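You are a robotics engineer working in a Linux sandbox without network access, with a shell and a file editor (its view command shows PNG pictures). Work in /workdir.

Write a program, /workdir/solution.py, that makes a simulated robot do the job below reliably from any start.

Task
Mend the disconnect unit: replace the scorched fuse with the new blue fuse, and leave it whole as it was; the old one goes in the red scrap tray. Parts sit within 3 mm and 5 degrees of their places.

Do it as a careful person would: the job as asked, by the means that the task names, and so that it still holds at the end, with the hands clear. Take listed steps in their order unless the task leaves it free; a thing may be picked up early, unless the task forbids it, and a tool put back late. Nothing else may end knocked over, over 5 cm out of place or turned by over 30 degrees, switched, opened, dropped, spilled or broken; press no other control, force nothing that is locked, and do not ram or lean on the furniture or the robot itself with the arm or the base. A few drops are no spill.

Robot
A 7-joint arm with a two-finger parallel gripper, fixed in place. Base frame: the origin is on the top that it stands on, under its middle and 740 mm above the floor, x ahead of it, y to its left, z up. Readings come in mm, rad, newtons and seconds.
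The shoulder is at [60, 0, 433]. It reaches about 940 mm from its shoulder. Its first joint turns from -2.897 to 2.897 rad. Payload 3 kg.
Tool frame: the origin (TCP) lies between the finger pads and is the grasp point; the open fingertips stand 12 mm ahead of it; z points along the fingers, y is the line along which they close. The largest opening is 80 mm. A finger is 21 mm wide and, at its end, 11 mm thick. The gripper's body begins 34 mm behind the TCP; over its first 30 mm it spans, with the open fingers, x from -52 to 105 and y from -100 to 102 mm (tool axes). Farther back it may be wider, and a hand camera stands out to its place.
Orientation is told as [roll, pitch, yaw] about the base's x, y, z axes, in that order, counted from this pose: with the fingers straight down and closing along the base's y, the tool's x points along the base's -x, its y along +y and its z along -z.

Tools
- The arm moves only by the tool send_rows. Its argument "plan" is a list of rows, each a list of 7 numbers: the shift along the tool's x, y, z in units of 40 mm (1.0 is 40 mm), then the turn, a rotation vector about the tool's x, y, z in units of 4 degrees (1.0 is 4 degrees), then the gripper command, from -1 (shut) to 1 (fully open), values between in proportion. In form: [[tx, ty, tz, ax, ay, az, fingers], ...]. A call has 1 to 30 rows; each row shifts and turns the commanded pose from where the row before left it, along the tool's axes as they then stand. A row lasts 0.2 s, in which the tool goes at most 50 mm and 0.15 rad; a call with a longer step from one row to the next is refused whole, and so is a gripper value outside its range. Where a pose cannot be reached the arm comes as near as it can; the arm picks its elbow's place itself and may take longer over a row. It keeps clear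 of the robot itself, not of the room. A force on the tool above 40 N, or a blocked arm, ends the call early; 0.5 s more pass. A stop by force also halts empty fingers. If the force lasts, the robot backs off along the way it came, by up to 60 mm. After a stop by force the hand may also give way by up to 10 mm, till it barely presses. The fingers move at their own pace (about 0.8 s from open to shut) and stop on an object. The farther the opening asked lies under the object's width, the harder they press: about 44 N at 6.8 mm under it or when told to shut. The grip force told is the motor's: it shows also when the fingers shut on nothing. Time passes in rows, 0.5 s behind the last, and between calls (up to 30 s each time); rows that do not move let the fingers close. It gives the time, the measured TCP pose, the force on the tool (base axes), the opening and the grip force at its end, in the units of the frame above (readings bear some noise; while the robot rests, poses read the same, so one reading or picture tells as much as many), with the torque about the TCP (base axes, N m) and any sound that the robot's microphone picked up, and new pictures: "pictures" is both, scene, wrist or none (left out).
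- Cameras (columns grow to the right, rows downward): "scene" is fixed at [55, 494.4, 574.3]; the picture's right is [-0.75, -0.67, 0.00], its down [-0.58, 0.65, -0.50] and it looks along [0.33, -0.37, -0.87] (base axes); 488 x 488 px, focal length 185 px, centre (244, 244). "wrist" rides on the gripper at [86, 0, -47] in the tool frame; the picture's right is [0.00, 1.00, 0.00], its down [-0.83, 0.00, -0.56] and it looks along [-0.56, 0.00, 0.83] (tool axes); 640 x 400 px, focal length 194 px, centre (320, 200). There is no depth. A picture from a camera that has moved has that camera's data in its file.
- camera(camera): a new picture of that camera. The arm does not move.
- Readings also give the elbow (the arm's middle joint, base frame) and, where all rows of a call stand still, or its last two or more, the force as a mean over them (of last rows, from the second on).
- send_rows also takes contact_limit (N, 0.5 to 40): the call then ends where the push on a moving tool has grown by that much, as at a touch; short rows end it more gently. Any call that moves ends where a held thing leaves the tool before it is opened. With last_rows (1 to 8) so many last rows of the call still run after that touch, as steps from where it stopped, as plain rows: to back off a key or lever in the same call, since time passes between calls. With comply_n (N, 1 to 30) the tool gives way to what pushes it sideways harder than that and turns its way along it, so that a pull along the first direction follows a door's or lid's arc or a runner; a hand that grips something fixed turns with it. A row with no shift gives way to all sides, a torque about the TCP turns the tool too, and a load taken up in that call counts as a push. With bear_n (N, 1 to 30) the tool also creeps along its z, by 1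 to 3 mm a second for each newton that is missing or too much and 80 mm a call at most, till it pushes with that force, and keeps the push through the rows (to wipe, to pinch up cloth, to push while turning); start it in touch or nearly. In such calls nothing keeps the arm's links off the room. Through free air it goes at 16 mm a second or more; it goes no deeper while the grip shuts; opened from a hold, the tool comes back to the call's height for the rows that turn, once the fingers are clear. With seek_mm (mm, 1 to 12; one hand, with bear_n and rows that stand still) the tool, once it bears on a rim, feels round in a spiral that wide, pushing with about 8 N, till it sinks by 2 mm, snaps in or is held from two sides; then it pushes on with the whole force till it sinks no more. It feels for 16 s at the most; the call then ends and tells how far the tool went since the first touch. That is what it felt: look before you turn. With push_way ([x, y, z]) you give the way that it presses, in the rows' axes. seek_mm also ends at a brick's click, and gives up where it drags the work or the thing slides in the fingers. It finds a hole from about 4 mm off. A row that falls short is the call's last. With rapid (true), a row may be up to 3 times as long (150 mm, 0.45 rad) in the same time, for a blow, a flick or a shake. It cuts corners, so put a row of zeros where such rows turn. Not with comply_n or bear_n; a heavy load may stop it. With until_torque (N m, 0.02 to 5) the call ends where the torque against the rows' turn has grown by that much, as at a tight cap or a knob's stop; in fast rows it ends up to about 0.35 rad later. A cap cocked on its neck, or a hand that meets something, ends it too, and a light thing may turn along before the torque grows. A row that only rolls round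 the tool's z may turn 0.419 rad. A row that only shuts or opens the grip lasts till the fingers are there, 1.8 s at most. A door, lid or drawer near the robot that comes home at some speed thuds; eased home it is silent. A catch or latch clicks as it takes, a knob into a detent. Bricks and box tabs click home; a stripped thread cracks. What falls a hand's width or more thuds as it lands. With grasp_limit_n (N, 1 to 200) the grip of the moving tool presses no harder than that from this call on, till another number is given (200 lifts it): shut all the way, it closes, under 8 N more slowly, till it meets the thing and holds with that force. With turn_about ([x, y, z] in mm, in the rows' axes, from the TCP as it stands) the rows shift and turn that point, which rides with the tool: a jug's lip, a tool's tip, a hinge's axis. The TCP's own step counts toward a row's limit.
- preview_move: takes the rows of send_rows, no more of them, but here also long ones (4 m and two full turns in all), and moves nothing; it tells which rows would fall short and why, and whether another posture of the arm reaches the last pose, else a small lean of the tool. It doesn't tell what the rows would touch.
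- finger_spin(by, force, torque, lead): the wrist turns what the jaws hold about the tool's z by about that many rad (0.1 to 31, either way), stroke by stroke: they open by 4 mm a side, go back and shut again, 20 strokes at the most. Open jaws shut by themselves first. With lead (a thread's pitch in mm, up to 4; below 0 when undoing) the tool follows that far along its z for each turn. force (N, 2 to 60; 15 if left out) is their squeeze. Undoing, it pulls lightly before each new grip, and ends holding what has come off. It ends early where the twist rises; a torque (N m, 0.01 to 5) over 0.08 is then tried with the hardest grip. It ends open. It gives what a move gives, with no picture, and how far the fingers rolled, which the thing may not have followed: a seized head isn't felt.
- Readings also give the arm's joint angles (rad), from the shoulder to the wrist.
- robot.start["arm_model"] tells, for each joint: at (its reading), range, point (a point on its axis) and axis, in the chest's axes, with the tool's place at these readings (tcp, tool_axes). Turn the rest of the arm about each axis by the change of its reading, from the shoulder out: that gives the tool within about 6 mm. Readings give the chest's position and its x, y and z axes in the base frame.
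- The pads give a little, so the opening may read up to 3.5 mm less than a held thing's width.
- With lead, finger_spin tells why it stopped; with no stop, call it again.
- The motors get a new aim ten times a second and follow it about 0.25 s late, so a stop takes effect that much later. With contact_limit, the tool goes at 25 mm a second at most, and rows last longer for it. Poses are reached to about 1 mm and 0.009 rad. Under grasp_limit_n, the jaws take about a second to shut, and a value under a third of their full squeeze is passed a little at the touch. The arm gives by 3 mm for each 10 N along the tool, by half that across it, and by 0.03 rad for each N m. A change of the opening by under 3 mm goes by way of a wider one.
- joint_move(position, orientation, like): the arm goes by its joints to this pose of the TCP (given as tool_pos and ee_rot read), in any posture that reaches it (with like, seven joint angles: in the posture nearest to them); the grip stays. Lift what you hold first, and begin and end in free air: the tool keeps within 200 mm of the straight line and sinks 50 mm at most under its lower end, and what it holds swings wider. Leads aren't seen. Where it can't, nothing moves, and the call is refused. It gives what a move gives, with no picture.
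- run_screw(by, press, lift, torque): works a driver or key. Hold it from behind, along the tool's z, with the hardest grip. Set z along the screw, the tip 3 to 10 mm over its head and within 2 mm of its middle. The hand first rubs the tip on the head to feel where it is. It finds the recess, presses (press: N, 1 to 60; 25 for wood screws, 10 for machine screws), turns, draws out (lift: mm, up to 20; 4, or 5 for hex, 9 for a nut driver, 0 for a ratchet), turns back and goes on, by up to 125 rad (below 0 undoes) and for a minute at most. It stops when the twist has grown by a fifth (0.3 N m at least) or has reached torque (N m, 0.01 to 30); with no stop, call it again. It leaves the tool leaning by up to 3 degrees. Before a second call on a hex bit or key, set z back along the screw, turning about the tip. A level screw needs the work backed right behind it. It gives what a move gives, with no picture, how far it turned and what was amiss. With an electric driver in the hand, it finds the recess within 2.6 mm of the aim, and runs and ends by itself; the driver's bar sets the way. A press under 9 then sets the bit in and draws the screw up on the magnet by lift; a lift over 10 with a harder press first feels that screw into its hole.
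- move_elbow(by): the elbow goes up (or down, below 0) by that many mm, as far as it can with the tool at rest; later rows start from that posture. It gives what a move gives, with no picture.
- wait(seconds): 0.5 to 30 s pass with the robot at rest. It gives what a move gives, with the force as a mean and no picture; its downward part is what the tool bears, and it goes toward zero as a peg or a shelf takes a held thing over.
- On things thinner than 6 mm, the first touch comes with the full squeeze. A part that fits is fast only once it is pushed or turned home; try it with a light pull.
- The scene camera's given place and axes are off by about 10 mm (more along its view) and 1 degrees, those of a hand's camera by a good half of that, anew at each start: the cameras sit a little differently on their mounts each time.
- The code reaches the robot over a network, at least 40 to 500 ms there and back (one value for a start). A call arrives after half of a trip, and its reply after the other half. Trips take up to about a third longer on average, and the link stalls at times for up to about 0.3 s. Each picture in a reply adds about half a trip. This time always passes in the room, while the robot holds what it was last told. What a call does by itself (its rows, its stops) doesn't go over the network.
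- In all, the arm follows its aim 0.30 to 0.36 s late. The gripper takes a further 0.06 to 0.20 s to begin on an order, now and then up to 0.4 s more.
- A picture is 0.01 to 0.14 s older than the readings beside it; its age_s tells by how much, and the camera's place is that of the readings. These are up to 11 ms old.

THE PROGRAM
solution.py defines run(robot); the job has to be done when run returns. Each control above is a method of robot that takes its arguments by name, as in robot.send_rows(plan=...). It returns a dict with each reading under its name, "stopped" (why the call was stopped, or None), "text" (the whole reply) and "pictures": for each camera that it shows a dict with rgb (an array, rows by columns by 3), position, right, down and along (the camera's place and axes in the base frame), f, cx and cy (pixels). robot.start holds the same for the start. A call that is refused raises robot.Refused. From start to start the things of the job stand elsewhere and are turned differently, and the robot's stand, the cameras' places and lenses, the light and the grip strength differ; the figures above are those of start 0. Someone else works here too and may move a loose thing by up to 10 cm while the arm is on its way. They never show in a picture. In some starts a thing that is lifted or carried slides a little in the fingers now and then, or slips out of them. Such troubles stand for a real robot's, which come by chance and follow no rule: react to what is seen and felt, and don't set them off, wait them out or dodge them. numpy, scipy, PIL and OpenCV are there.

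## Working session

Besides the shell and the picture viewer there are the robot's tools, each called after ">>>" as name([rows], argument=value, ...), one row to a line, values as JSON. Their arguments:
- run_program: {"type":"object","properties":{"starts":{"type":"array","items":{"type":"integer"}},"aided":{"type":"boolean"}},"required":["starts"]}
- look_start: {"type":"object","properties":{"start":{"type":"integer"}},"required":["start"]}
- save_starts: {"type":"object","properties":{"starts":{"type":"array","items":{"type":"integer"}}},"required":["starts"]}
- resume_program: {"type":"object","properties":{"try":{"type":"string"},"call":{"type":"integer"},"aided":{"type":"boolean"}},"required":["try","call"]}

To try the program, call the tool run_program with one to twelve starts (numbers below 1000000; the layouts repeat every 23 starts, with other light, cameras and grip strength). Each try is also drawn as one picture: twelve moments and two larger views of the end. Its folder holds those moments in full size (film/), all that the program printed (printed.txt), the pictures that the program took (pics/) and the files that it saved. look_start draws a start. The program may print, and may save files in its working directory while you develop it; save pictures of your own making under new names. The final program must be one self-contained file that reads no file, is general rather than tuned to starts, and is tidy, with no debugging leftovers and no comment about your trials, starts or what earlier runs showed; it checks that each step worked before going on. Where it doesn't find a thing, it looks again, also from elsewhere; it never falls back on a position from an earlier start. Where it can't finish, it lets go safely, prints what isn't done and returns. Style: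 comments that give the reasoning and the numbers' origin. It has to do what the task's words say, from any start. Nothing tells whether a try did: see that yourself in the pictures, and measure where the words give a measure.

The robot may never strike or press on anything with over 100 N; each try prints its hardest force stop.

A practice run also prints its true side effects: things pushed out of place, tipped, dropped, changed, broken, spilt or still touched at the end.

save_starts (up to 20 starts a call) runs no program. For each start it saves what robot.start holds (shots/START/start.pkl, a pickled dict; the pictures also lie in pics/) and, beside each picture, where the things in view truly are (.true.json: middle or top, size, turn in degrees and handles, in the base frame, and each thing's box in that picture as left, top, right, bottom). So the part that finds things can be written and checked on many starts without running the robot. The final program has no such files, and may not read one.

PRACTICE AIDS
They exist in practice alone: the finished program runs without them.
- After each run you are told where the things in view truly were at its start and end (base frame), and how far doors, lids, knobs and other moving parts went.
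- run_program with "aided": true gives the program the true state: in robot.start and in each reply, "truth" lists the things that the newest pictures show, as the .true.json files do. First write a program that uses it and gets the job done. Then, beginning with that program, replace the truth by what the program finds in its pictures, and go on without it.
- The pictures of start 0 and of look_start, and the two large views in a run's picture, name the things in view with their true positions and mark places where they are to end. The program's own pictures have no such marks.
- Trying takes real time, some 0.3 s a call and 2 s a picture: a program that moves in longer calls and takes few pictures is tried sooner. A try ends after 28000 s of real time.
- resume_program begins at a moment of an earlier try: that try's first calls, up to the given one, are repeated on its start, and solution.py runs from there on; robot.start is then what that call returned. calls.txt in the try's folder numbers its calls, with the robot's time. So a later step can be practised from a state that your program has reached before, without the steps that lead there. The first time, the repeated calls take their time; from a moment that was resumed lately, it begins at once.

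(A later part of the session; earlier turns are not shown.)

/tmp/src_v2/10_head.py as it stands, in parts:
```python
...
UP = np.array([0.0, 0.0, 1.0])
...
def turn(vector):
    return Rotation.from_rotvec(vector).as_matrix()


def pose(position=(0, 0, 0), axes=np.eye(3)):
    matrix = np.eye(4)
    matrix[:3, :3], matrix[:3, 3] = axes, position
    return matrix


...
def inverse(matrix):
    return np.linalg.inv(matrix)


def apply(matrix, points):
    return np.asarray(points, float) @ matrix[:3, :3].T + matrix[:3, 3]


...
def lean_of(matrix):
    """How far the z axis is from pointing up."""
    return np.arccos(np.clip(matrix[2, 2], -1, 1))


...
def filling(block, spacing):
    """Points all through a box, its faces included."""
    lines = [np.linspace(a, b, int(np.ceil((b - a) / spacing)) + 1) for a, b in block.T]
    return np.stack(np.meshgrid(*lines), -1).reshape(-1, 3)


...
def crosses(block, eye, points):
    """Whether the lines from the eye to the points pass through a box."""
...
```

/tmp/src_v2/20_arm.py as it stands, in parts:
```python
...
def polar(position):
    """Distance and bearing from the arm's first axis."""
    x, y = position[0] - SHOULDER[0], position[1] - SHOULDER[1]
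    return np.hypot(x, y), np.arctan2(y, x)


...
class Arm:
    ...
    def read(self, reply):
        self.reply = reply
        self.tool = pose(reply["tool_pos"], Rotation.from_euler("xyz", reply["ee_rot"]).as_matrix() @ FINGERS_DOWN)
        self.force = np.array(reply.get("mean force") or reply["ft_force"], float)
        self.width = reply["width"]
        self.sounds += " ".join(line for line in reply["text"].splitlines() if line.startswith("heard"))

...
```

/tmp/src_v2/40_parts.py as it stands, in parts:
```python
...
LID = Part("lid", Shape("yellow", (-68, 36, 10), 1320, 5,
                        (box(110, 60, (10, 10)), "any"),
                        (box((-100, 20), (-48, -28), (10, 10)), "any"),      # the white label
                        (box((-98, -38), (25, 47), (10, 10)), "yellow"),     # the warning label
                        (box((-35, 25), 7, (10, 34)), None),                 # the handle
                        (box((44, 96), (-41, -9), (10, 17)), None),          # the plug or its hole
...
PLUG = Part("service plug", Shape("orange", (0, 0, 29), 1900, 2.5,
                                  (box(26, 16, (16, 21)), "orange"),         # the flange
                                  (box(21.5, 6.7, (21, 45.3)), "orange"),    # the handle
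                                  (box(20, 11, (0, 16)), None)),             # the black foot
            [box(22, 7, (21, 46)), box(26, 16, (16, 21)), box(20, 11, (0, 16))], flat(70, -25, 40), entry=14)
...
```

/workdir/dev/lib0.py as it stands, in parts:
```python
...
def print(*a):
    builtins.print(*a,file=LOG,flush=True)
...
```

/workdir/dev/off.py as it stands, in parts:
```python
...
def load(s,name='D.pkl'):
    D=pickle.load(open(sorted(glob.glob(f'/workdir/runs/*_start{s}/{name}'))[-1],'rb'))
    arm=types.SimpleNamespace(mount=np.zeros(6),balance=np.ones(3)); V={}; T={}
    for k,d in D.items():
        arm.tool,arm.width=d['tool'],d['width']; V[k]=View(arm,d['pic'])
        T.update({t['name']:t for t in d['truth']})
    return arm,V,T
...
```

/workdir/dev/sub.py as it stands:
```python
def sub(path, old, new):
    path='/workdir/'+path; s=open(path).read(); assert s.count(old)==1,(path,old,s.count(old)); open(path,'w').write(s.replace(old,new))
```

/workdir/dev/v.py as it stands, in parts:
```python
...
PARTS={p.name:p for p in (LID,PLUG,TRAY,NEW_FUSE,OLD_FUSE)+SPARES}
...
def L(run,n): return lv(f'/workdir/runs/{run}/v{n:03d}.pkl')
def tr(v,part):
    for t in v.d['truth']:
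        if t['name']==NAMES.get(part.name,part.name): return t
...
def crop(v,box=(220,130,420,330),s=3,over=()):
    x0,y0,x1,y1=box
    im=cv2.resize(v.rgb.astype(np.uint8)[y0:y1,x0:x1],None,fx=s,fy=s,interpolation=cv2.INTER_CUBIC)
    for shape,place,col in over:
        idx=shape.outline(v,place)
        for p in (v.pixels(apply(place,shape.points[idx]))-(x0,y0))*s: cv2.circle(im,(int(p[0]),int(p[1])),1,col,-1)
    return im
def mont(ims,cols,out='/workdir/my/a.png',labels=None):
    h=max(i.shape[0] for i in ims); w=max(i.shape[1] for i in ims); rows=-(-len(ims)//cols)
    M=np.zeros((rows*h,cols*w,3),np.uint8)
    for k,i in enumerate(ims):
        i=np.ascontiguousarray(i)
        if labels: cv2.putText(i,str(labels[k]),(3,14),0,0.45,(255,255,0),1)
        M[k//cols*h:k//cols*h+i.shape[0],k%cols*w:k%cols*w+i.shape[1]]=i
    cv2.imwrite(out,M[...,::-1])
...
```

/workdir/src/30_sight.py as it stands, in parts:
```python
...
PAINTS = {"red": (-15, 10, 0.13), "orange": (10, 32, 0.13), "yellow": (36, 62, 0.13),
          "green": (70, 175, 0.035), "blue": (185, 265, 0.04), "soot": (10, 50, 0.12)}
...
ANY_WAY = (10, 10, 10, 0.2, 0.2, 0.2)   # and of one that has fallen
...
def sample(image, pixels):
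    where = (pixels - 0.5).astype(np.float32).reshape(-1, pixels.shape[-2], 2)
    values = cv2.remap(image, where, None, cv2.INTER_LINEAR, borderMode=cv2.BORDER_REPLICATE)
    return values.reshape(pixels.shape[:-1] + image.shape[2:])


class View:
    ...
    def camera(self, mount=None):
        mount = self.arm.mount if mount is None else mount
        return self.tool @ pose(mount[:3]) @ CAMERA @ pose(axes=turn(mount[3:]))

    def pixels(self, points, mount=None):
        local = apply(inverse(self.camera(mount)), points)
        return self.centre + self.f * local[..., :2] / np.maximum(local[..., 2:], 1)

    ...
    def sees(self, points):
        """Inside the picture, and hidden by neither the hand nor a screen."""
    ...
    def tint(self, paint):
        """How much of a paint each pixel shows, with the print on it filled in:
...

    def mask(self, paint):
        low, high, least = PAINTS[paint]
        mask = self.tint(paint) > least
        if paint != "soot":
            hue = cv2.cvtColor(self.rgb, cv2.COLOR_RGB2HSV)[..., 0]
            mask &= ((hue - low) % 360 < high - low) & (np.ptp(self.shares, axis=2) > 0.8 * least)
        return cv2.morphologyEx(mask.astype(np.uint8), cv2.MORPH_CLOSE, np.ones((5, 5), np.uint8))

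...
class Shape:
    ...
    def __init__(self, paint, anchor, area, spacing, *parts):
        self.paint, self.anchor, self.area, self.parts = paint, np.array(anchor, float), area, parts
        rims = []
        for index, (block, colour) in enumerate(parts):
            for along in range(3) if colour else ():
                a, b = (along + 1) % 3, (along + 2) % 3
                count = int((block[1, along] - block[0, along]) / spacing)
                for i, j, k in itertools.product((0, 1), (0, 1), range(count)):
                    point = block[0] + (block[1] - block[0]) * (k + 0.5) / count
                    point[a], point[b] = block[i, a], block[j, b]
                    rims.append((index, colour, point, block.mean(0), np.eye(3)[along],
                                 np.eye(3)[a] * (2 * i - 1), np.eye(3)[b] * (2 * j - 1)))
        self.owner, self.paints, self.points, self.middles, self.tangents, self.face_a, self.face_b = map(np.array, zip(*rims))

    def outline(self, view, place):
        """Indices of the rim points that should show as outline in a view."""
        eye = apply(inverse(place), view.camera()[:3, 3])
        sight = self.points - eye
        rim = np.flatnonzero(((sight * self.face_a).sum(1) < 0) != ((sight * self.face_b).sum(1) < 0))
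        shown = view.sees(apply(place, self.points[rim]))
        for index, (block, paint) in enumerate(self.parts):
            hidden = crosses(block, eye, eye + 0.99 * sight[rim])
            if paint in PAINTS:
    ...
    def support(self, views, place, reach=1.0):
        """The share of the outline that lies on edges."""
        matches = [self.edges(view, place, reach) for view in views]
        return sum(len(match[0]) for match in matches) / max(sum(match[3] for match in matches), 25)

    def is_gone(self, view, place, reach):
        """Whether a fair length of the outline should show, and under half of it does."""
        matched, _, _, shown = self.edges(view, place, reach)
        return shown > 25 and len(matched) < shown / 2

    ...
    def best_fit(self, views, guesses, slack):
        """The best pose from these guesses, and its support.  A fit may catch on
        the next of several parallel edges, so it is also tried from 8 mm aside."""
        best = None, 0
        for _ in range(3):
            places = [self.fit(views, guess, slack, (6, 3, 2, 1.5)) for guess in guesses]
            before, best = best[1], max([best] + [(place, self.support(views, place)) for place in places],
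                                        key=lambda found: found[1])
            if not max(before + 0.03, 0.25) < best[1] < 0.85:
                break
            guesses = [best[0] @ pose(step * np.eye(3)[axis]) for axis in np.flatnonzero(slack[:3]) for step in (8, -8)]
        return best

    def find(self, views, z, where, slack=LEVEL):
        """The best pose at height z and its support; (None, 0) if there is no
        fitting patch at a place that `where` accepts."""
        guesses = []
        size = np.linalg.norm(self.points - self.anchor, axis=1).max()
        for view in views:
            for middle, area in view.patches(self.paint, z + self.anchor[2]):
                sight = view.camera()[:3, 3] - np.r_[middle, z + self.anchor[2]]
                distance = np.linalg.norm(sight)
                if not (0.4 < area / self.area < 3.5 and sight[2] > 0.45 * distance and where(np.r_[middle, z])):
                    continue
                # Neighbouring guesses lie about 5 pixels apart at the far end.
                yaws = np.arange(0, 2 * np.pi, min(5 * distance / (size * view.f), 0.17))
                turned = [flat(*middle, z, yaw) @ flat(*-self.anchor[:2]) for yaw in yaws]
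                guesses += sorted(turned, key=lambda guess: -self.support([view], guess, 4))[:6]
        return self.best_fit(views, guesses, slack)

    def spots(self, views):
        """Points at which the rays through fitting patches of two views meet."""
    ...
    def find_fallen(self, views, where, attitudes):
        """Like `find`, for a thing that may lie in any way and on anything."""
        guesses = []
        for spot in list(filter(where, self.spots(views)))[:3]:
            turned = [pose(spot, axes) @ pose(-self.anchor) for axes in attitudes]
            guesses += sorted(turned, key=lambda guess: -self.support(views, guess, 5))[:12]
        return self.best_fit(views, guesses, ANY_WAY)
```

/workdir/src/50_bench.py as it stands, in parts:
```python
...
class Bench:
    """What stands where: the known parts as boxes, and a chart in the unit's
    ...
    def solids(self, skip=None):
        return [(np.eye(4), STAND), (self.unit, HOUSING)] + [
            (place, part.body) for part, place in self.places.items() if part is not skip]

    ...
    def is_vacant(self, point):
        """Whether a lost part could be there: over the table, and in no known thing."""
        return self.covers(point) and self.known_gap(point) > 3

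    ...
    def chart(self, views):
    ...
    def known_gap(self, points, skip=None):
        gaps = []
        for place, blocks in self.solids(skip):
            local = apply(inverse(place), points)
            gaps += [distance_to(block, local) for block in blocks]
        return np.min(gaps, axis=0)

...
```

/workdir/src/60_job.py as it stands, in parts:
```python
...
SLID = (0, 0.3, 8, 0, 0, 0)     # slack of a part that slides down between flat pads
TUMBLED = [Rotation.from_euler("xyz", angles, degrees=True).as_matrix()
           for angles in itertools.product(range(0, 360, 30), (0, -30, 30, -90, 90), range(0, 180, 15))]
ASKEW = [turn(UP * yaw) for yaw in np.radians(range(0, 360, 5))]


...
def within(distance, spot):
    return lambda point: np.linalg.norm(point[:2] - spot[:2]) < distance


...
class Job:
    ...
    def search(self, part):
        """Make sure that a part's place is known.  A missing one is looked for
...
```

View /workdir/runs/017_start2/film.png

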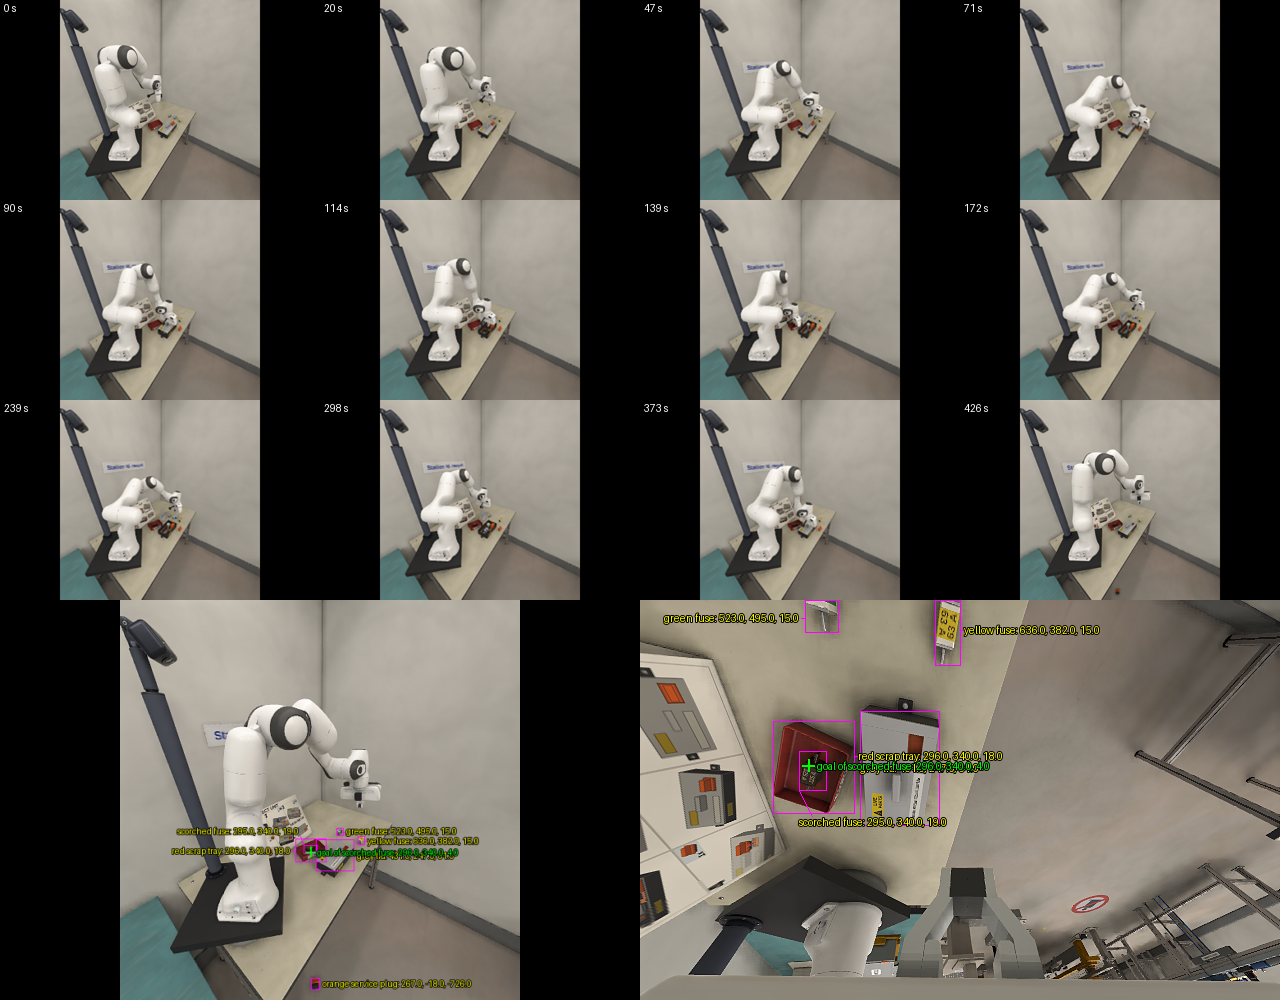

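```bash
cd /workdir && sed -n '/INJECT/,$p' runs/017_start0/log.txt | grep -v '^            ' | cut -c1-200 | sed -n 1,62p; echo; sed -n '/INJECT/,$p' runs/017_start5/log.txt | grep -v '^            ' | cut -c1-260 | sed -n 12,48p
```

```text
  58.2 c13   INJECT service plug [18.04 45.95  0.  ] [13.43  9.05  0.  ] 114.10454822148843
  69.1 c19   survey
  72.2 c20     view 8 q5 0.11 miss [ 0.  -1.   0.1  0.1  0.   0. ]
  76.6 c21     view 9 q5 -0.12 miss [-0.1 -0.1  0.2 -0.1 -0.1  0.1]
  79.4 c22     view 10 q5 0.09 miss [-0.2  0.   0.2 -0.1 -0.1 -0.1]
  79.4 c22     -> 
  79.4 c22   locate service plug
  95.2 c23     view 11 q5 -0.32 miss [-1.  -0.7  2.   0.   0.2 -0.1]
  97.3 c24     view 12 q5 -0.29 miss [-1.5  0.3  2.2  0.   0.2 -0.1]
  99.7 c25     view 13 q5 -0.28 miss [-0.5 -0.1  0.6  0.   0.2 -0.1]
  99.7 c25     find_fallen support 0.79
  99.7 c25     -> at [170.  -5.  22.] [145.2 -20.9  28.6 -24.3  97.1  21. ] truth-est [-0.3  0.5  1. ] yaw 0.4 tilt 99 vs 99
  99.7 c25   take service plug
  99.7 c25     approach service plug
 119.2 c26       sight service plug
 119.2 c26         view 14 q5 -0.45 miss [-1.  -0.9  1.4 -0.1  0.  -0.1]
 119.2 c26         there 69 of 73
 119.2 c26         -> True [145.2 -20.9  28.6 -24.3  97.1  21. ] truth-est [-0.3  0.5  1. ] yaw 0.4 tilt 99 vs 99
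 122.3 c27       view 15 q5 -0.49 miss [-1.2 -1.2  0.8 -0.1  0.  -0.1]
 122.3 c27       there 64 of 69
 122.3 c27       -> cost 97 w 14.0 spare 10 roll 0 tool in part [-16.    0.   38.2   0.  -73.5  -0. ]
 132.7 c31     check_hold
 132.7 c31       -> False hold [-31.8  -0.   11.6  -0.   73.5   0. ] truth-est [-0.7 -0.   0.9] yaw 0.2 tilt 99 vs 99 w 13.3 T (array([ 9.1, -0. , 19. ]), 99)
 132.7 c31   park
 137.4 c32     set_down
 143.1 c34       ! stopped in row 12: the force on the tool changed by as much as was asked; the commanded pose now lies on the r [] F [1.8 1.3 0.5] w 13.3 z 46.3
 143.1 c34       release
 150.0 c38       -> True [ 177.7 -100.    46.8    0.     0.    -0. ]
 150.0 c38   survey
 154.2 c39     view 16 q5 0.17 miss [-1.3  0.5  0.6  0.1  0.3  0.3]
 158.7 c40     view 17 q5 -0.17 miss [ 0.1 -1.6  0.2 -0.3  0.1  0.3]
 161.5 c41     view 18 q5 0.16 miss [-0.7 -2.5 -1.7 -0.3  0.1  0.3]
 161.5 c41     -> 
 161.5 c41   locate service plug
 179.2 c42     view 19 q5 -0.37 miss [ 0.1  1.1 -0.1  0.   0.4 -0. ]
 181.4 c43     view 20 q5 -0.34 miss [ 0.2  0.2  1.   0.   0.4 -0. ]
 183.8 c44     view 21 q5 -0.33 miss [ 0.1 -0.6  0.3  0.   0.4 -0. ]
 183.8 c44     find_fallen support 0.24
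 183.8 c44     -> at [ 168. -100.   37.] False 
 183.8 c44   locate service plug
 194.2 c45     view 22 q5 -0.36 miss [-0.5  0.6 -1.   0.   0.4 -0. ]
 196.3 c46     view 23 q5 -0.36 miss [-0.9 -0.3  0.8  0.   0.4 -0. ]
 198.7 c47     view 24 q5 -0.34 miss [ 0.4  1.2  0.7  0.   0.4 -0. ]
 198.7 c47     find_fallen support 0.25
 198.7 c47     -> at [ 146. -101.   26.] False 
 198.7 c47   locate service plug
 213.6 c48     ! None ["out of reach, approached as far as the arm can: row 24 (row 24: the arm would meet the robot's body; short by 25.0 mm and 0.0 rad)"] F [ 1.  -1.1  0.2] w 24.4 z 260.9
 213.6 c48     EXC Mishap('the arm was stopped on its way')
 216.3 c49   survey
 219.7 c50     view 25 q5 -1.29 miss [-0.5  0.9  3.2 -0.3 -0.   0. ]
 224.1 c51     view 26 q5 -1.39 miss [ 0.8  1.8  1.4 -0.2 -0.1  0.4]
 226.9 c52     view 27 q5 -1.28 miss [0.  2.8 1.5 0.2 0.  0.3]
 226.9 c52     -> 
 226.9 c52   locate service plug
 243.6 c53     view 28 q5 -1.51 miss [ 1.1 -0.2  2.5 -0.2 -0.1  0. ]
 245.7 c54     view 29 q5 -1.48 miss [ 0.9  0.4  2.4 -0.2 -0.1 -0.1]
 248.1 c55     view 30 q5 -1.46 miss [ 1.7  0.1  2.1 -0.2 -0.1  0. ]
 248.1 c55     find_fallen support 0.24
 248.1 c55     -> at [ 168. -100.   36.] False 
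 248.1 c55   locate service plug
 257.7 c56     view 31 q5 -1.52 miss [ 0.8 -0.8  1.7 -0.2 -0.1 -0.1]
 259.8 c57     view 32 q5 -1.50 miss [ 0.6 -0.7  1.4 -0.2 -0.1 -0.1]

 107.8 c25     -> at [ 83. -40.  62.] [ 87.9 -16.9  75.7 108.5  -1.2  -2.2] truth-est [ 0.  -0.2  0.8] yaw 0.9 tilt 109 vs 108
 107.8 c25   take service plug
 107.8 c25     approach service plug
 123.4 c26       sight service plug
 123.4 c26         view 14 q5 1.14 miss [ 0.1  0.3  0.7 -0.2 -0.1 -0.1]
 123.4 c26         there 68 of 72
 123.4 c26         -> True [ 87.9 -16.9  75.7 108.5  -1.2  -2.2] truth-est [ 0.  -0.2  0.8] yaw 0.9 tilt 109 vs 108
 126.3 c27       view 15 q5 1.26 miss [ 0.   0.1  1.5 -0.2 -0.1 -0.1]
 126.3 c27       there 62 of 63
 126.3 c27       -> cost 69 w 52.0 spare 18 roll 0 tool in part [  0.    8.1  19.5 -63.9  63.9  72.6]
 136.0 c31     check_hold
 136.0 c31       -> False hold [ 19.    0.   26.9  64.  -64.  -72.5] truth-est [ 0.1 -0.4  1. ] yaw 1.2 tilt 109 vs 108 w 51.3 T (array([ 4.9, -0.1,  8.5]), 109)
 136.0 c31   park
 152.9 c33     ! stopped in row 8: the arm was blocked (hand on something outside); the commanded pose is now the measured one [] F [ 0.8  1.1 -0.9] w 51.3 z 300.3
 152.9 c33     EXC Mishap('the arm was stopped on its way')
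 154.6 c34   ! stopped in row 5: the arm was blocked (hand on something outside); the commanded pose is now the measured one [] F [ 0.2 -0.1 -0.4] w 51.3 z 317.7
 154.6 c34   park
 159.6 c35     ! stopped in row 3: the arm was blocked (hand on something outside); the commanded pose is now the measured one [] F [-0.8 -0.6 -0.5] w 51.3 z 318.2
 159.6 c35     EXC Mishap('the arm was stopped on its way')
 160.9 c36   ! stopped in row 3: the arm was blocked (hand on something outside); the commanded pose is now the measured one [] F [-0.4 -0.1 -0.8] w 51.3 z 319.0
 160.9 c36   park
 165.2 c37     ! stopped in row 2: the arm was blocked (hand on something outside); the commanded pose is now the measured one [] F [0.1 0.  0. ] w 51.3 z 319.9
 165.2 c37     EXC Mishap('the arm was stopped on its way')
 166.4 c38   ! stopped in row 3: the arm was blocked (hand on something outside); the commanded pose is now the measured one [] F [ 0.5 -0.7 -0.8] w 51.3 z 320.9
 166.4 c38   park
 169.9 c39     ! stopped in row 3: the arm was blocked (hand on something outside); the commanded pose is now the measured one [] F [-0.1 -0.1 -0.7] w 51.3 z 321.6
 169.9 c39     EXC Mishap('the arm was stopped on its way')
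 171.1 c40   ! stopped in row 3: the arm was blocked (hand on something outside); the commanded pose is now the measured one [] F [ 0.7 -0.1 -1.6] w 51.3 z 322.2
 171.1 c40   park
 174.7 c41     ! stopped in row 2: the arm was blocked (hand on something outside); the commanded pose is now the measured one [] F [-0.4 -0.6 -1.5] w 51.3 z 322.9
 174.7 c41     EXC Mishap('the arm was stopped on its way')
 175.9 c42   ! stopped in row 3: the arm was blocked (hand on something outside); the commanded pose is now the measured one [] F [-0.1 -0.5 -0.5] w 51.3 z 323.8
 175.9 c42   park
 179.4 c43     ! stopped in row 3: the arm was blocked (hand on something outside); the commanded pose is now the measured one [] F [-1.2  0.  -1. ] w 51.3 z 324.7
 179.4 c43     EXC Mishap('the arm was stopped on its way')
 180.6 c44   ! stopped in row 3: the arm was blocked (hand on something outside); the commanded pose is now the measured one [] F [ 0.4 -0.2 -1.1] w 51.3 z 325.6
 180.6 c44   park
```

View /workdir/runs/017_start5/film.png

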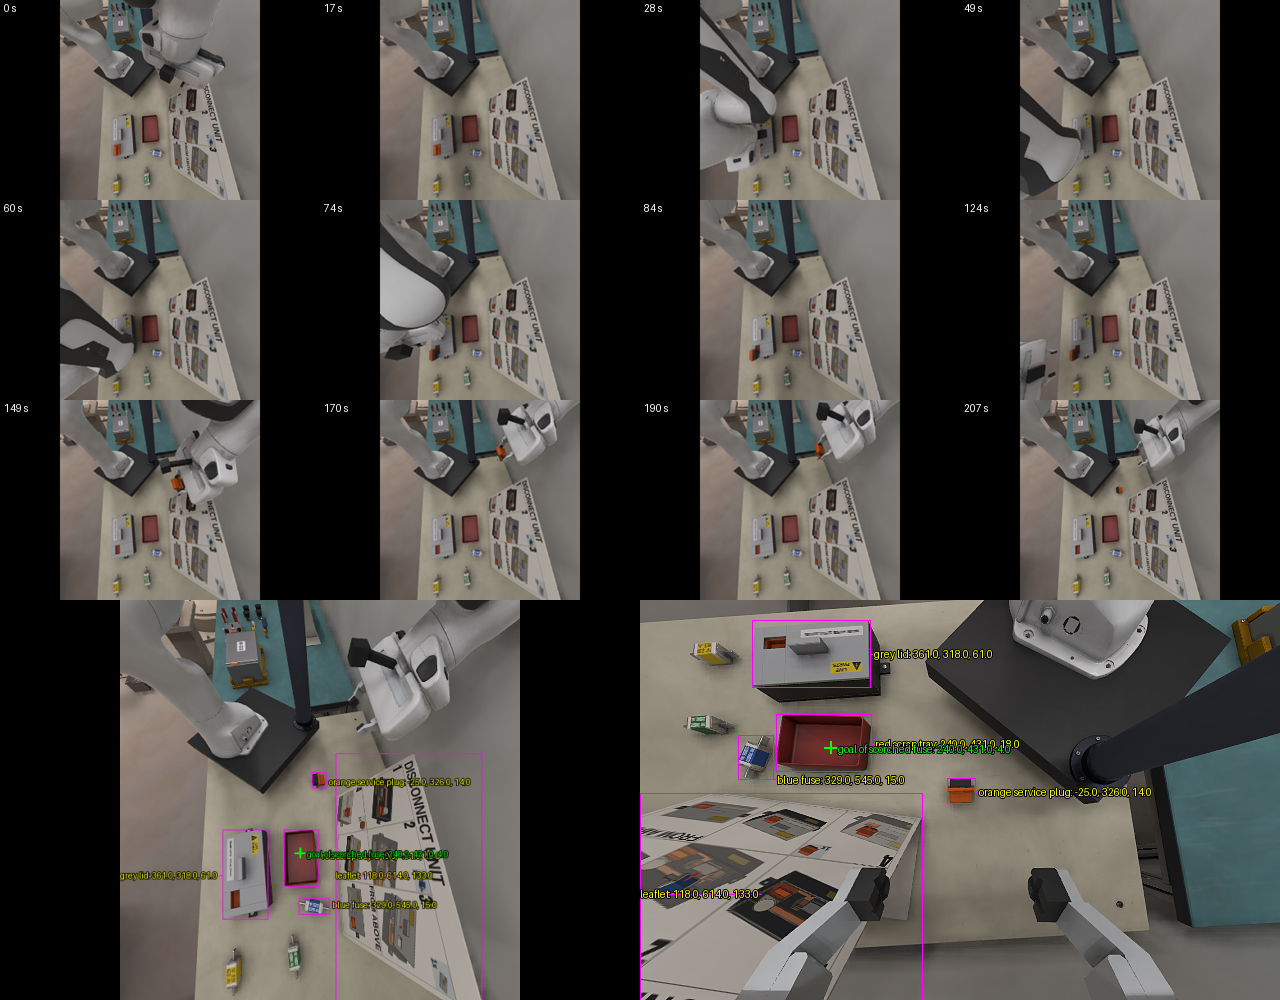

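```bash
cd /workdir && sed -n '31,37p' runs/017_start5/calls.txt | cut -c1-300; python - <<'E'
import pickle,numpy as np
np.set_printoptions(precision=2,suppress=True,linewidth=200)
for s in range(0,26):
    d=pickle.load(open(f'/workdir/shots/{s}/start.pkl','rb')); c=d['pictures']['scene']
    print(s,np.round(c['position']),np.round(c['along'],2),np.round(d['tool_pos']))
E
```

```text
31 136.0 s send_rows
32 149.0 s send_rows
33 152.9 s send_rows
34 154.6 s send_rows
35 159.6 s send_rows
36 160.9 s send_rows
37 165.2 s send_rows
0 [ 55. 494. 574.] [ 0.33 -0.37 -0.87] [364. 316. 302.]
1 [402. 640. 577.] [ 0.17 -0.69 -0.7 ] [478.  82. 343.]
2 [ 222. -486.  741.] [ 0.14  0.89 -0.42] [328. 368. 328.]
3 [215. 645. 574.] [-0.35 -0.31 -0.88] [-102.  474.  258.]
4 [  55. -640.  737.] [ 0.31  0.67 -0.68] [ 430. -224.  353.]
5 [216. 497. 573.] [-0.29 -0.19 -0.94] [ 42. 428. 318.]
6 [396. 639. 578.] [-0.25 -0.73 -0.64] [474. 104. 334.]
7 [402. 638. 578.] [ 0.11 -0.78 -0.62] [479. 122. 353.]
8 [401. 642. 735.] [ 0.06 -0.53 -0.85] [514. 118. 275.]
9 [396. 644. 734.] [-0.25 -0.4  -0.88] [ -4. 446. 307.]
10 [391. 497. 576.] [-0.6  -0.17 -0.78] [-160.  458.  265.]
11 [  59. -644.  737.] [ 0.61  0.42 -0.68] [ 528. -158.  283.]
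12 [397. 641. 576.] [-0.21 -0.61 -0.76] [455. 168. 304.]
13 [ 403. -638.  738.] [ 0.18  0.79 -0.59] [287. 311. 338.]
14 [400. 493. 574.] [ 0.04 -0.47 -0.88] [303. 357. 306.]
15 [ 400. -636.  741.] [-0.04  0.89 -0.45] [492. 267. 359.]
16 [ 55. 644. 734.] [ 0.34 -0.39 -0.86] [493. 145. 289.]
17 [ 227. -493.  736.] [ 0.45  0.49 -0.75] [512. 226. 341.]
18 [ 57. 500. 574.] [ 0.47  0.01 -0.88] [360. 326. 266.]
19 [229. 642. 579.] [ 0.61 -0.54 -0.58] [384. 402. 321.]
20 [220. 641. 575.] [ 0.01 -0.61 -0.8 ] [468. 128. 280.]
21 [  55. -493.  735.] [ 0.35  0.45 -0.82] [ 457. -162.  348.]
22 [221. 493. 734.] [ 0.07 -0.48 -0.87] [474. 220. 364.]
23 [ 50. 641. 735.] [ 0.01 -0.58 -0.82] [316. 368. 346.]
24 [394. 642. 576.] [-0.39 -0.55 -0.74] [102. 524. 354.]
25 [223. 640. 576.] [ 0.18 -0.65 -0.73] [130. 405. 271.]
```

```bash
cd /workdir && cat > dev/benches.py <<'E'
exec(open('/workdir/dev/v.py').read())
def latest(s):
    return [r for r in sorted(glob.glob(f'/workdir/runs/*_start{s}')) if os.path.exists(r+'/v007.pkl') and r.split('/')[-1]>='013'][-1].split('/')[-1]
def bench_of(run):
    n=next(k for k in range(1,30) if L(run,k).d['unit'] is not None)
    v7=L(run,n); views=[L(run,k) for k in (n-5,n-4,n-3)]
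    for v in views: v.arm.mount=v7.arm.mount
    b=Bench(v7.d['unit']); b.places={PARTS[k]:m for k,m in v7.d['places'].items()}
    if PLUG not in b.places: b.places[PLUG]=b.unit@PLUG.seat
    b.chart(views); return b,views
E
cat > /tmp/a.py <<'E'
exec(open('/workdir/dev/benches.py').read())
ims=[];lab=[]
for s in range(23):
    b,views=bench_of(latest(s))
    cells=apply(b.unit,b.GRID)
    im=np.zeros(cells.shape[:2]+(3,),np.float32)
    for v in views:
        seen=v.sees(cells)&(im.sum(-1)==0); im[seen]=sample(v.rgb,v.pixels(cells))[seen]
    im[b.bare_within>0]*=(0.7,1.1,0.7); im[b.leaflet_within==0]*=(1,0.6,0.6)
    im[b.known_gap(cells+UP*3)<0]=(40,40,160)
    r=polar(np.moveaxis(cells,-1,0))[0]; im[(abs(r-270)<2)|(abs(r-770)<2)]=(255,255,0)
    ims.append(np.clip(im,0,255).astype(np.uint8).transpose(1,0,2)[::-1]); lab.append(s)
mont(ims,5,labels=lab)
E
python /tmp/a.py
```

```text
Traceback (most recent call last):
  File "/tmp/a.py", line 4, in <module>
    b,views=bench_of(latest(s))
                     ~~~~~~^^^
  File "<string>", line 3, in latest
IndexError: list index out of range
```

View /workdir/my/a.png

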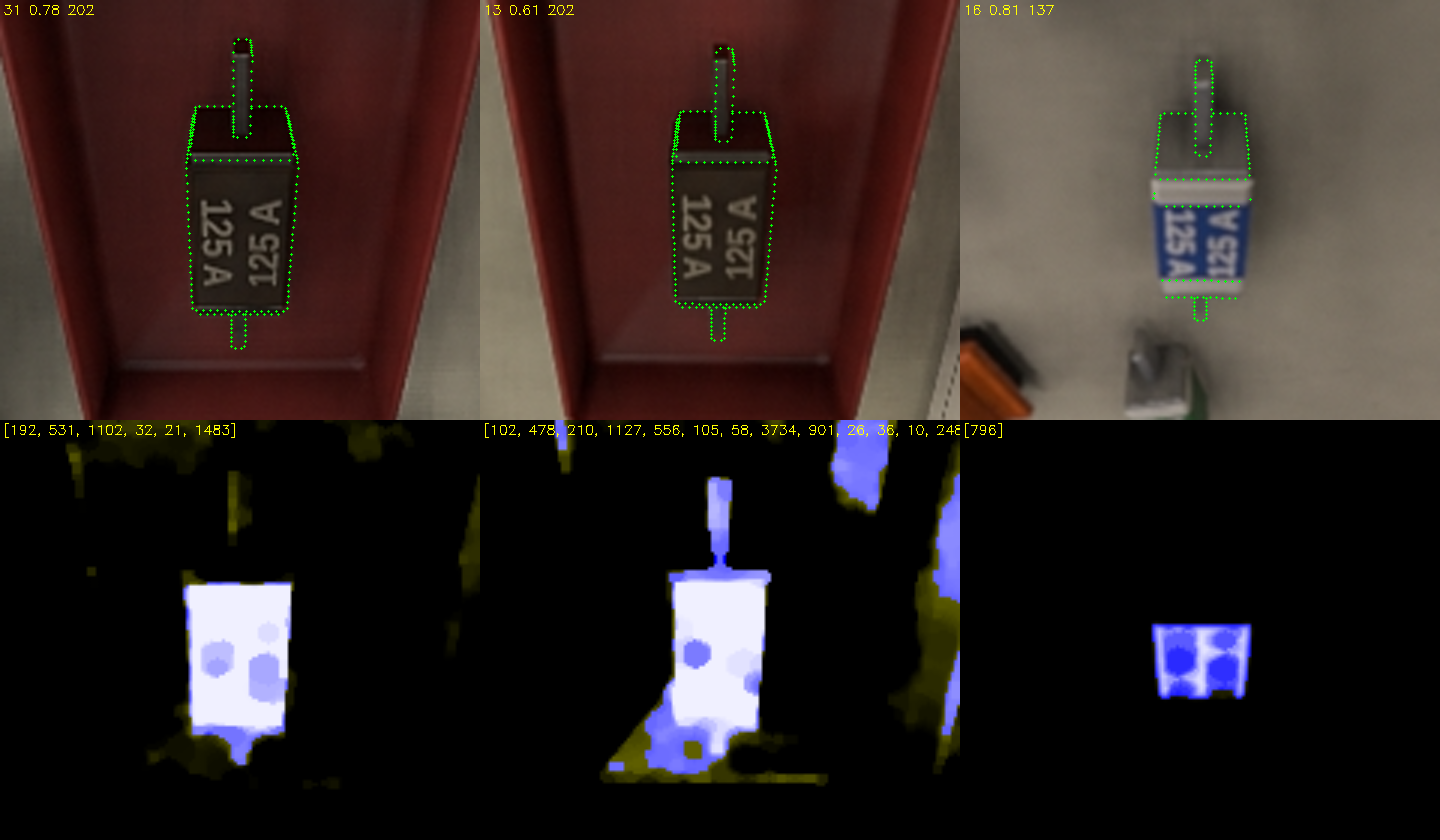

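```bash
cd /workdir && for s in $(seq 0 22); do echo -n "$s:"; ls runs/*_start$s/v007.pkl 2>/dev/null | cut -c6-8 | tr '\n' ','; echo -n ' '; done; echo; sed -i 's/for s in range(23):/for s in range(21):/' /tmp/a.py && python /tmp/a.py
```

```text
0:013,017, 1:014,016, 2:014,017, 3:014,016, 4:014,016, 5:014,017, 6:014,016, 7:014,017, 8:014,017, 9:015,016, 10:015,017, 11:015,016, 12:015, 13:015, 14:015, 15:015, 16:015, 17:015,016, 18:015,016, 19:015, 20:015, 21: 22: 
```

View /workdir/my/a.png

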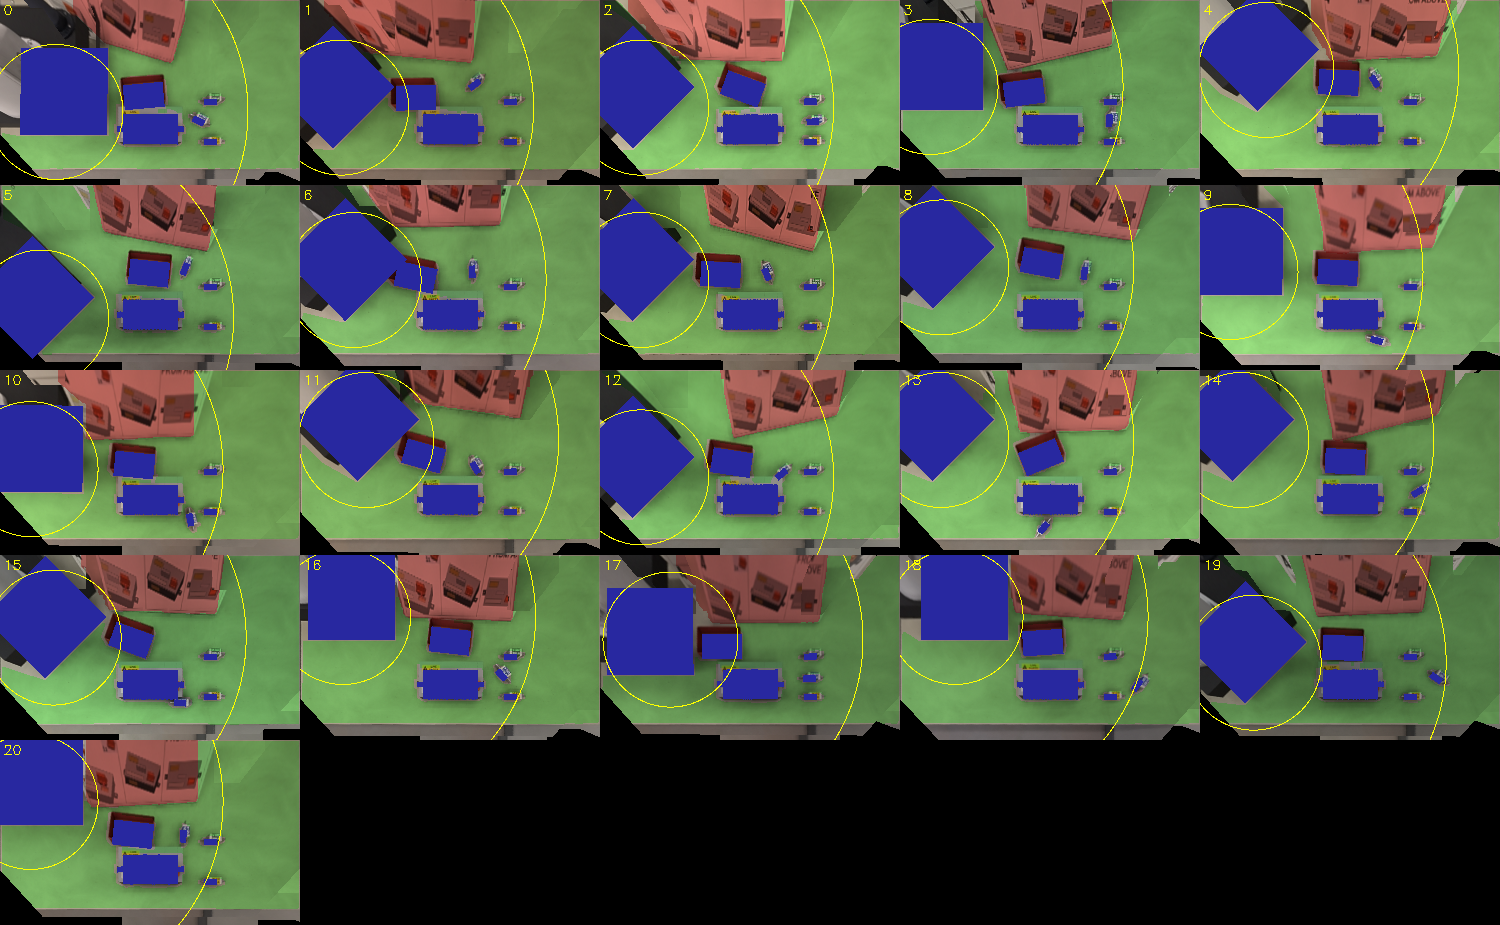

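```bash
cd /workdir && python - <<'E'
exec(open('/workdir/dev/sub.py').read())
p='src/30_sight.py'
sub(p,'''        self.owner, self.paints, self.points, self.middles, self.tangents, self.face_a, self.face_b = map(np.array, zip(*rims))
''','''        self.owner, self.paints, self.points, self.middles, self.tangents, self.face_a, self.face_b = map(np.array, zip(*rims))
        # Points on the faces that carry the main paint, each with its normal times its share of the area.
        skin = []
        for (block, colour), axis, side in itertools.product(parts, range(3), (0, 1)):
            normal, size = np.eye(3)[axis], np.delete(np.ptp(block, axis=0), axis)
            if colour == paint and size.min() > 3:
                points = filling(np.where(normal, block[side], block + [[1.5], [-1.5]]), 3.5 * spacing)
                skin += [(point, (2 * side - 1) * normal * size.prod() / len(points)) for point in points]
        self.skin, self.facing = map(np.array, zip(*skin))
''')
sub(p,'''    def is_gone(self''','''    def cover(self, view, places):
        """Where the painted points are at each of many poses, and how many pixels each covers."""
        points = self.skin @ places[:, :3, :3].swapaxes(1, 2) + places[:, None, :3, 3]
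        eyes = (inverse(places) @ view.camera()[:, 3])[:, None, :3]
        depth = np.maximum(apply(inverse(view.camera()), points)[..., 2], 10)
        pixels = np.maximum(((eyes - self.skin) * self.facing).sum(-1), 0) * view.f**2 / depth**3
        for block, _ in self.parts:
            pixels *= ~crosses(block, eyes, 0.999 * self.skin + 0.001 * eyes)
        return points, pixels

    def merit(self, views, place):
        """The support, lessened where over a fifth of the painted faces lacks its paint."""
        shown = painted = 0
        for view in views:
            points, pixels = self.cover(view, place[None])
            pixels = pixels * view.sees(points)
            shown += pixels.sum()
            painted += (pixels * sample(view.painted(self.paint), view.pixels(points))).sum()
        return self.support(views, place) * min(painted / max(0.8 * shown, 1), 1)

    def is_gone(self''')
sub(p,'''    def mask(self, paint):
''','''    def painted(self, paint):
        return (self.tint(paint) > PAINTS[paint][2]).astype(np.float32)

    def mask(self, paint):
''')
sub(p,"(place, self.support(views, place)) for place in places]","(place, self.merit(views, place)) for place in places]")
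sub(p,'''        guesses = []
        for spot in list(filter(where, self.spots(views)))[:3]:
            turned = [pose(spot, axes) @ pose(-self.anchor) for axes in attitudes]
            guesses += sorted(turned, key=lambda guess: -self.support(views, guess, 5))[:12]
        return self.best_fit(views, guesses, ANY_WAY)''','''        guesses = []
        for spot in list(filter(where, self.spots(views)))[:3]:
            turned = np.array([pose(spot - axes @ self.anchor, axes) for axes in attitudes])
            covers = [self.cover(view, turned) for view in views]
            # The spot is the middle of the paint that shows, which depends on the attitude.
            weights = sum(pixels / (pixels.sum(1, keepdims=True) + 1) for _, pixels in covers)[..., None] + 1e-9
            shifts = spot - (weights * covers[0][0]).sum(1) / weights.sum(1)
            turned[:, :3, 3] += shifts
            # Paint met counts for an attitude, and paint missed against it.
            scores = sum((pixels * (2 * sample(view.painted(self.paint), view.pixels(points + shifts[:, None])) - 1)).sum(1)
                         for view, (points, pixels) in zip(views, covers))
            likely = turned[np.argsort(-scores)[:150]]
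            guesses += sorted(likely, key=lambda guess: -self.support(views, guess, 4))[:8]
        return self.best_fit(views, guesses, ANY_WAY)''')
p='src/60_job.py'
sub(p,'''TUMBLED = [Rotation.from_euler("xyz", angles, degrees=True).as_matrix()
           for angles in itertools.product(range(0, 360, 30), (0, -30, 30, -90, 90), range(0, 180, 15))]
ASKEW = [turn(UP * yaw) for yaw in np.radians(range(0, 360, 5))]
''','''# Attitudes to try for a small fallen part, which looks the same from either end, and for the lid.
TUMBLED = Rotation.from_euler("xyz", list(itertools.product(
    range(0, 360, 18), range(-72, 91, 18), range(0, 180, 15))), degrees=True).as_matrix()
ASKEW = Rotation.from_euler("xyz", list(itertools.product(
    (0, -15, 15, -30, 30), (0, -8, 8, -16, 16), range(0, 360, 5))), degrees=True).as_matrix()
''')
E
cat > dev/ff.py <<'E'
# offline test of the fallen finder on all logged locates: ff.py RUNPREFIX...
exec(open('/workdir/dev/v.py').read())
import time,re
def cases(prefixes):
    for pre in prefixes:
        for run in sorted(glob.glob(f'/workdir/runs/{pre}*')):
            lines=open(run+'/log.txt').read().splitlines(); seen=set()
            for i,l in enumerate(lines):
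                m=re.search(r'c\d+ +locate (.*)',l)
                if not m: continue
                ns=[int(x) for k in lines[i+1:i+4] for x in re.findall(r'view (\d+)',k)]
                at=next((re.search(r'-> at \[(.*?)\]',k) for k in lines[i+1:i+7] if '-> at' in k),None)
                if len(ns)==3 and at: yield run.split('/')[-1],ns,PARTS[m.group(1)],np.array(at.group(1).split(),float)
def screens(v,part): 
    b=Bench(v.d['unit']); b.places={PARTS[k]:m for k,m in v.d['places'].items()}; v.screens=b.solids(part); return b
if __name__=='__main__':
  for run,ns,part,at in cases(sys.argv[1:]):
    vs=[L(run,n) for n in ns]
    for v in vs: b=screens(v,part)
    spot=apply(b.unit,at); T=tr(vs[-1],part) or tr(vs[0],part)
    t=time.time(); pl,s=part.shape.find_fallen(vs,lambda p:within(130,spot)(p) and b.covers(p) and b.known_gap(p)>3,ASKEW if part is LID else TUMBLED)
    print(run,ns[0],part.name[:8],'d%3.0f'%(np.linalg.norm((T['centre']-spot)[:2]) if T else -1),'%.2f'%s,'' if pl is None or not T else f"sup {part.shape.support(vs,pl):.2f} {(np.array(T['centre'])-apply(pl,part.middle)).round(1)} tilt {np.degrees(lean_of(pl)):.0f}/{T['tilt']}",'%.0fs'%(time.time()-t),flush=True)
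E
(OMP_NUM_THREADS=1 python dev/ff.py 016 > /tmp/ff1.txt 2>&1 &  OMP_NUM_THREADS=1 python dev/ff.py 017 > /tmp/ff2.txt 2>&1; wait); cat /tmp/ff1.txt /tmp/ff2.txt
```

```text
016_start1 19 blue fus d 14 0.72 sup 0.72 [-0.3 -0.4  1. ] tilt 0/0 8s
016_start11 13 lid d 88 0.00  0s
016_start11 16 lid d 77 0.96 sup 0.96 [0.3 0.5 0.3] tilt 3/3 3s
016_start18 20 blue fus d  0 0.71 sup 0.71 [ 0.1  0.7 -0.1] tilt 6/0 7s
016_start3 13 lid d 95 0.00  0s
016_start3 16 lid d333 0.00  0s
016_start3 19 lid d235 0.00  0s
016_start3 22 lid d 77 0.99 sup 0.99 [ 0.4 -0.1 -0.1] tilt 5/4 3s
016_start3 35 scorched d  0 0.80 sup 0.80 [ 0.4 -0.3  2.7] tilt 179/0 6s
016_start3 56 service  d 29 0.85 sup 0.85 [-1.2  0.1 -0.7] tilt 91/92 8s
016_start4 17 scorched d  0 0.00  0s
016_start4 20 scorched d183 0.00  0s
016_start4 23 scorched d  2 0.00  0s
016_start4 26 scorched d 14 0.36 sup 0.36 [ -6.5   1.  -12.2] tilt 148/0 11s
016_start4 29 scorched d135 0.73 sup 0.73 [ 1.4 -0.1  3.2] tilt 178/0 6s
016_start4 35 scorched d  0 0.70 sup 0.70 [0.6 0.4 3.7] tilt 176/0 6s
016_start4 38 scorched d183 0.00  0s
016_start4 41 scorched d  3 0.68 sup 0.68 [0.4 0.6 3.8] tilt 179/0 11s
016_start4 44 scorched d 86 0.79 sup 0.79 [0.  1.1 3.5] tilt 2/0 6s
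016_start6 13 lid d 95 0.00  0s
016_start6 16 lid d379 0.00  0s
016_start6 19 lid d349 0.00  0s
016_start6 22 lid d 77 0.99 sup 0.99 [-0.3  0.6 -0.5] tilt 3/3 3s
017_start0 11 service  d  6 0.75 sup 0.75 [-0.8  0.5  0.1] tilt 99/99 5s
017_start0 19 service  d  2 0.86 sup 0.86 [ 0.4  1.  -0.4] tilt 65/67 4s
017_start0 22 service  d 21 0.86 sup 0.86 [ 0.3 -0.1  1.3] tilt 66/67 4s
017_start0 28 service  d  2 0.86 sup 0.86 [-0.2  0.9 -0.9] tilt 65/67 4s
017_start0 31 service  d 21 0.88 sup 0.88 [ 0.1 -0.2  1.4] tilt 67/67 4s
017_start0 37 service  d  2 0.86 sup 0.86 [-0.   0.8 -0.1] tilt 65/67 4s
017_start0 40 service  d 21 0.88 sup 0.88 [ 0.1 -0.1  1.3] tilt 66/67 4s
017_start0 46 service  d  2 0.84 sup 0.84 [-0.1  0.6  0.1] tilt 65/67 5s
017_start10 11 service  d  7 0.28 sup 0.28 [-7.3 -9.7 10.5] tilt 81/54 4s
017_start10 14 service  d  3 0.53 sup 0.53 [-0.5 -1.9  1.3] tilt 57/54 4s
017_start10 24 lid d 76 0.97 sup 0.97 [0.3 0.2 0. ] tilt 0/0 4s
017_start10 40 blue fus d  0 0.66 sup 0.66 [0.6 0.3 1.4] tilt 4/0 8s
017_start10 59 service  d  5 0.93 sup 0.93 [-1.1  0.6  0.5] tilt 99/99 10s
017_start10 67 service  d  1 0.81 sup 0.81 [-1.7 -0.9  0.8] tilt 65/67 4s
017_start10 78 service  d  1 0.88 sup 0.88 [-0.3  0.1  1.6] tilt 0/0 4s
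017_start2 20 blue fus d  3 0.81 sup 0.81 [ 0.6 -0.1  1. ] tilt 1/0 6s
017_start2 34 lid d 76 0.98 sup 0.98 [-0.1  0.2  0.7] tilt 0/0 3s
017_start5 11 service  d  4 0.46 sup 0.46 [-2.1 -9.1  8. ] tilt 123/109 4s
017_start7 11 service  d  2 0.92 sup 0.92 [ 0.5  0.2 -0.3] tilt 99/99 3s
017_start7 19 service  d  1 0.95 sup 0.95 [ 0.1 -0.5  1.2] tilt 1/0 7s
017_start7 26 lid d 76 0.98 sup 0.98 [ 0.2 -0.6  0.1] tilt 3/3 3s
017_start7 37 scorched d 19 0.75 sup 0.75 [0.1 0.  0.1] tilt 163/21 14s
017_start7 50 blue fus d  4 0.85 sup 0.85 [0.2 0.  0.2] tilt 1/0 7s
017_start8 11 service  d  7 0.96 sup 0.96 [ 0.7  0.3 -0.1] tilt 110/109 4s
```

```bash
cd /workdir && cat > /tmp/a.py <<'E'
__name__='x'
exec(open('/workdir/dev/ff.py').read())
ims=[];lab=[]
for run,ns,part in (('017_start5',(11,12,13),PLUG),('017_start10',(11,12,13),PLUG)):
    vs=[L(run,n) for n in ns]
    for v in vs: b=screens(v,part)
    T=tr(vs[-1],part)
    sp=part.shape.spots(vs); print([(s-T['centre']).round() for s in sp],[b.known_gap(s).round() for s in sp])
    pl,s=part.shape.find_fallen(vs,lambda p:within(130,np.array(T['centre']))(p) and b.is_vacant(p),TUMBLED)
    for v in vs:
        c=v.pixels(np.array(T['centre'])).astype(int)
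        x0,y0=np.clip(c[0]-80,0,480),np.clip(c[1]-70,0,260); B=(x0,y0,x0+160,y0+140)
        im=crop(v,B,3,[(part.shape,pl,(0,255,0))])
        m=cv2.resize(v.mask('orange')[B[1]:B[3],B[0]:B[2]],None,fx=3,fy=3,interpolation=0)
        cv2.drawContours(im,cv2.findContours(m,cv2.RETR_LIST,1)[0],-1,(0,200,255),1)
        ims.append(im)
mont(ims,3)
E
python /tmp/a.py
```

```text
[array([ 0., -1., -4.]), array([-155.,  297.,  -17.])] [np.float64(10.0), np.float64(72.0)]
[array([-292.,   91.,  -28.]), array([ 0.,  8., -1.]), array([ -2.,  42., -44.])] [np.float64(146.0), np.float64(21.0), np.float64(-5.0)]
```

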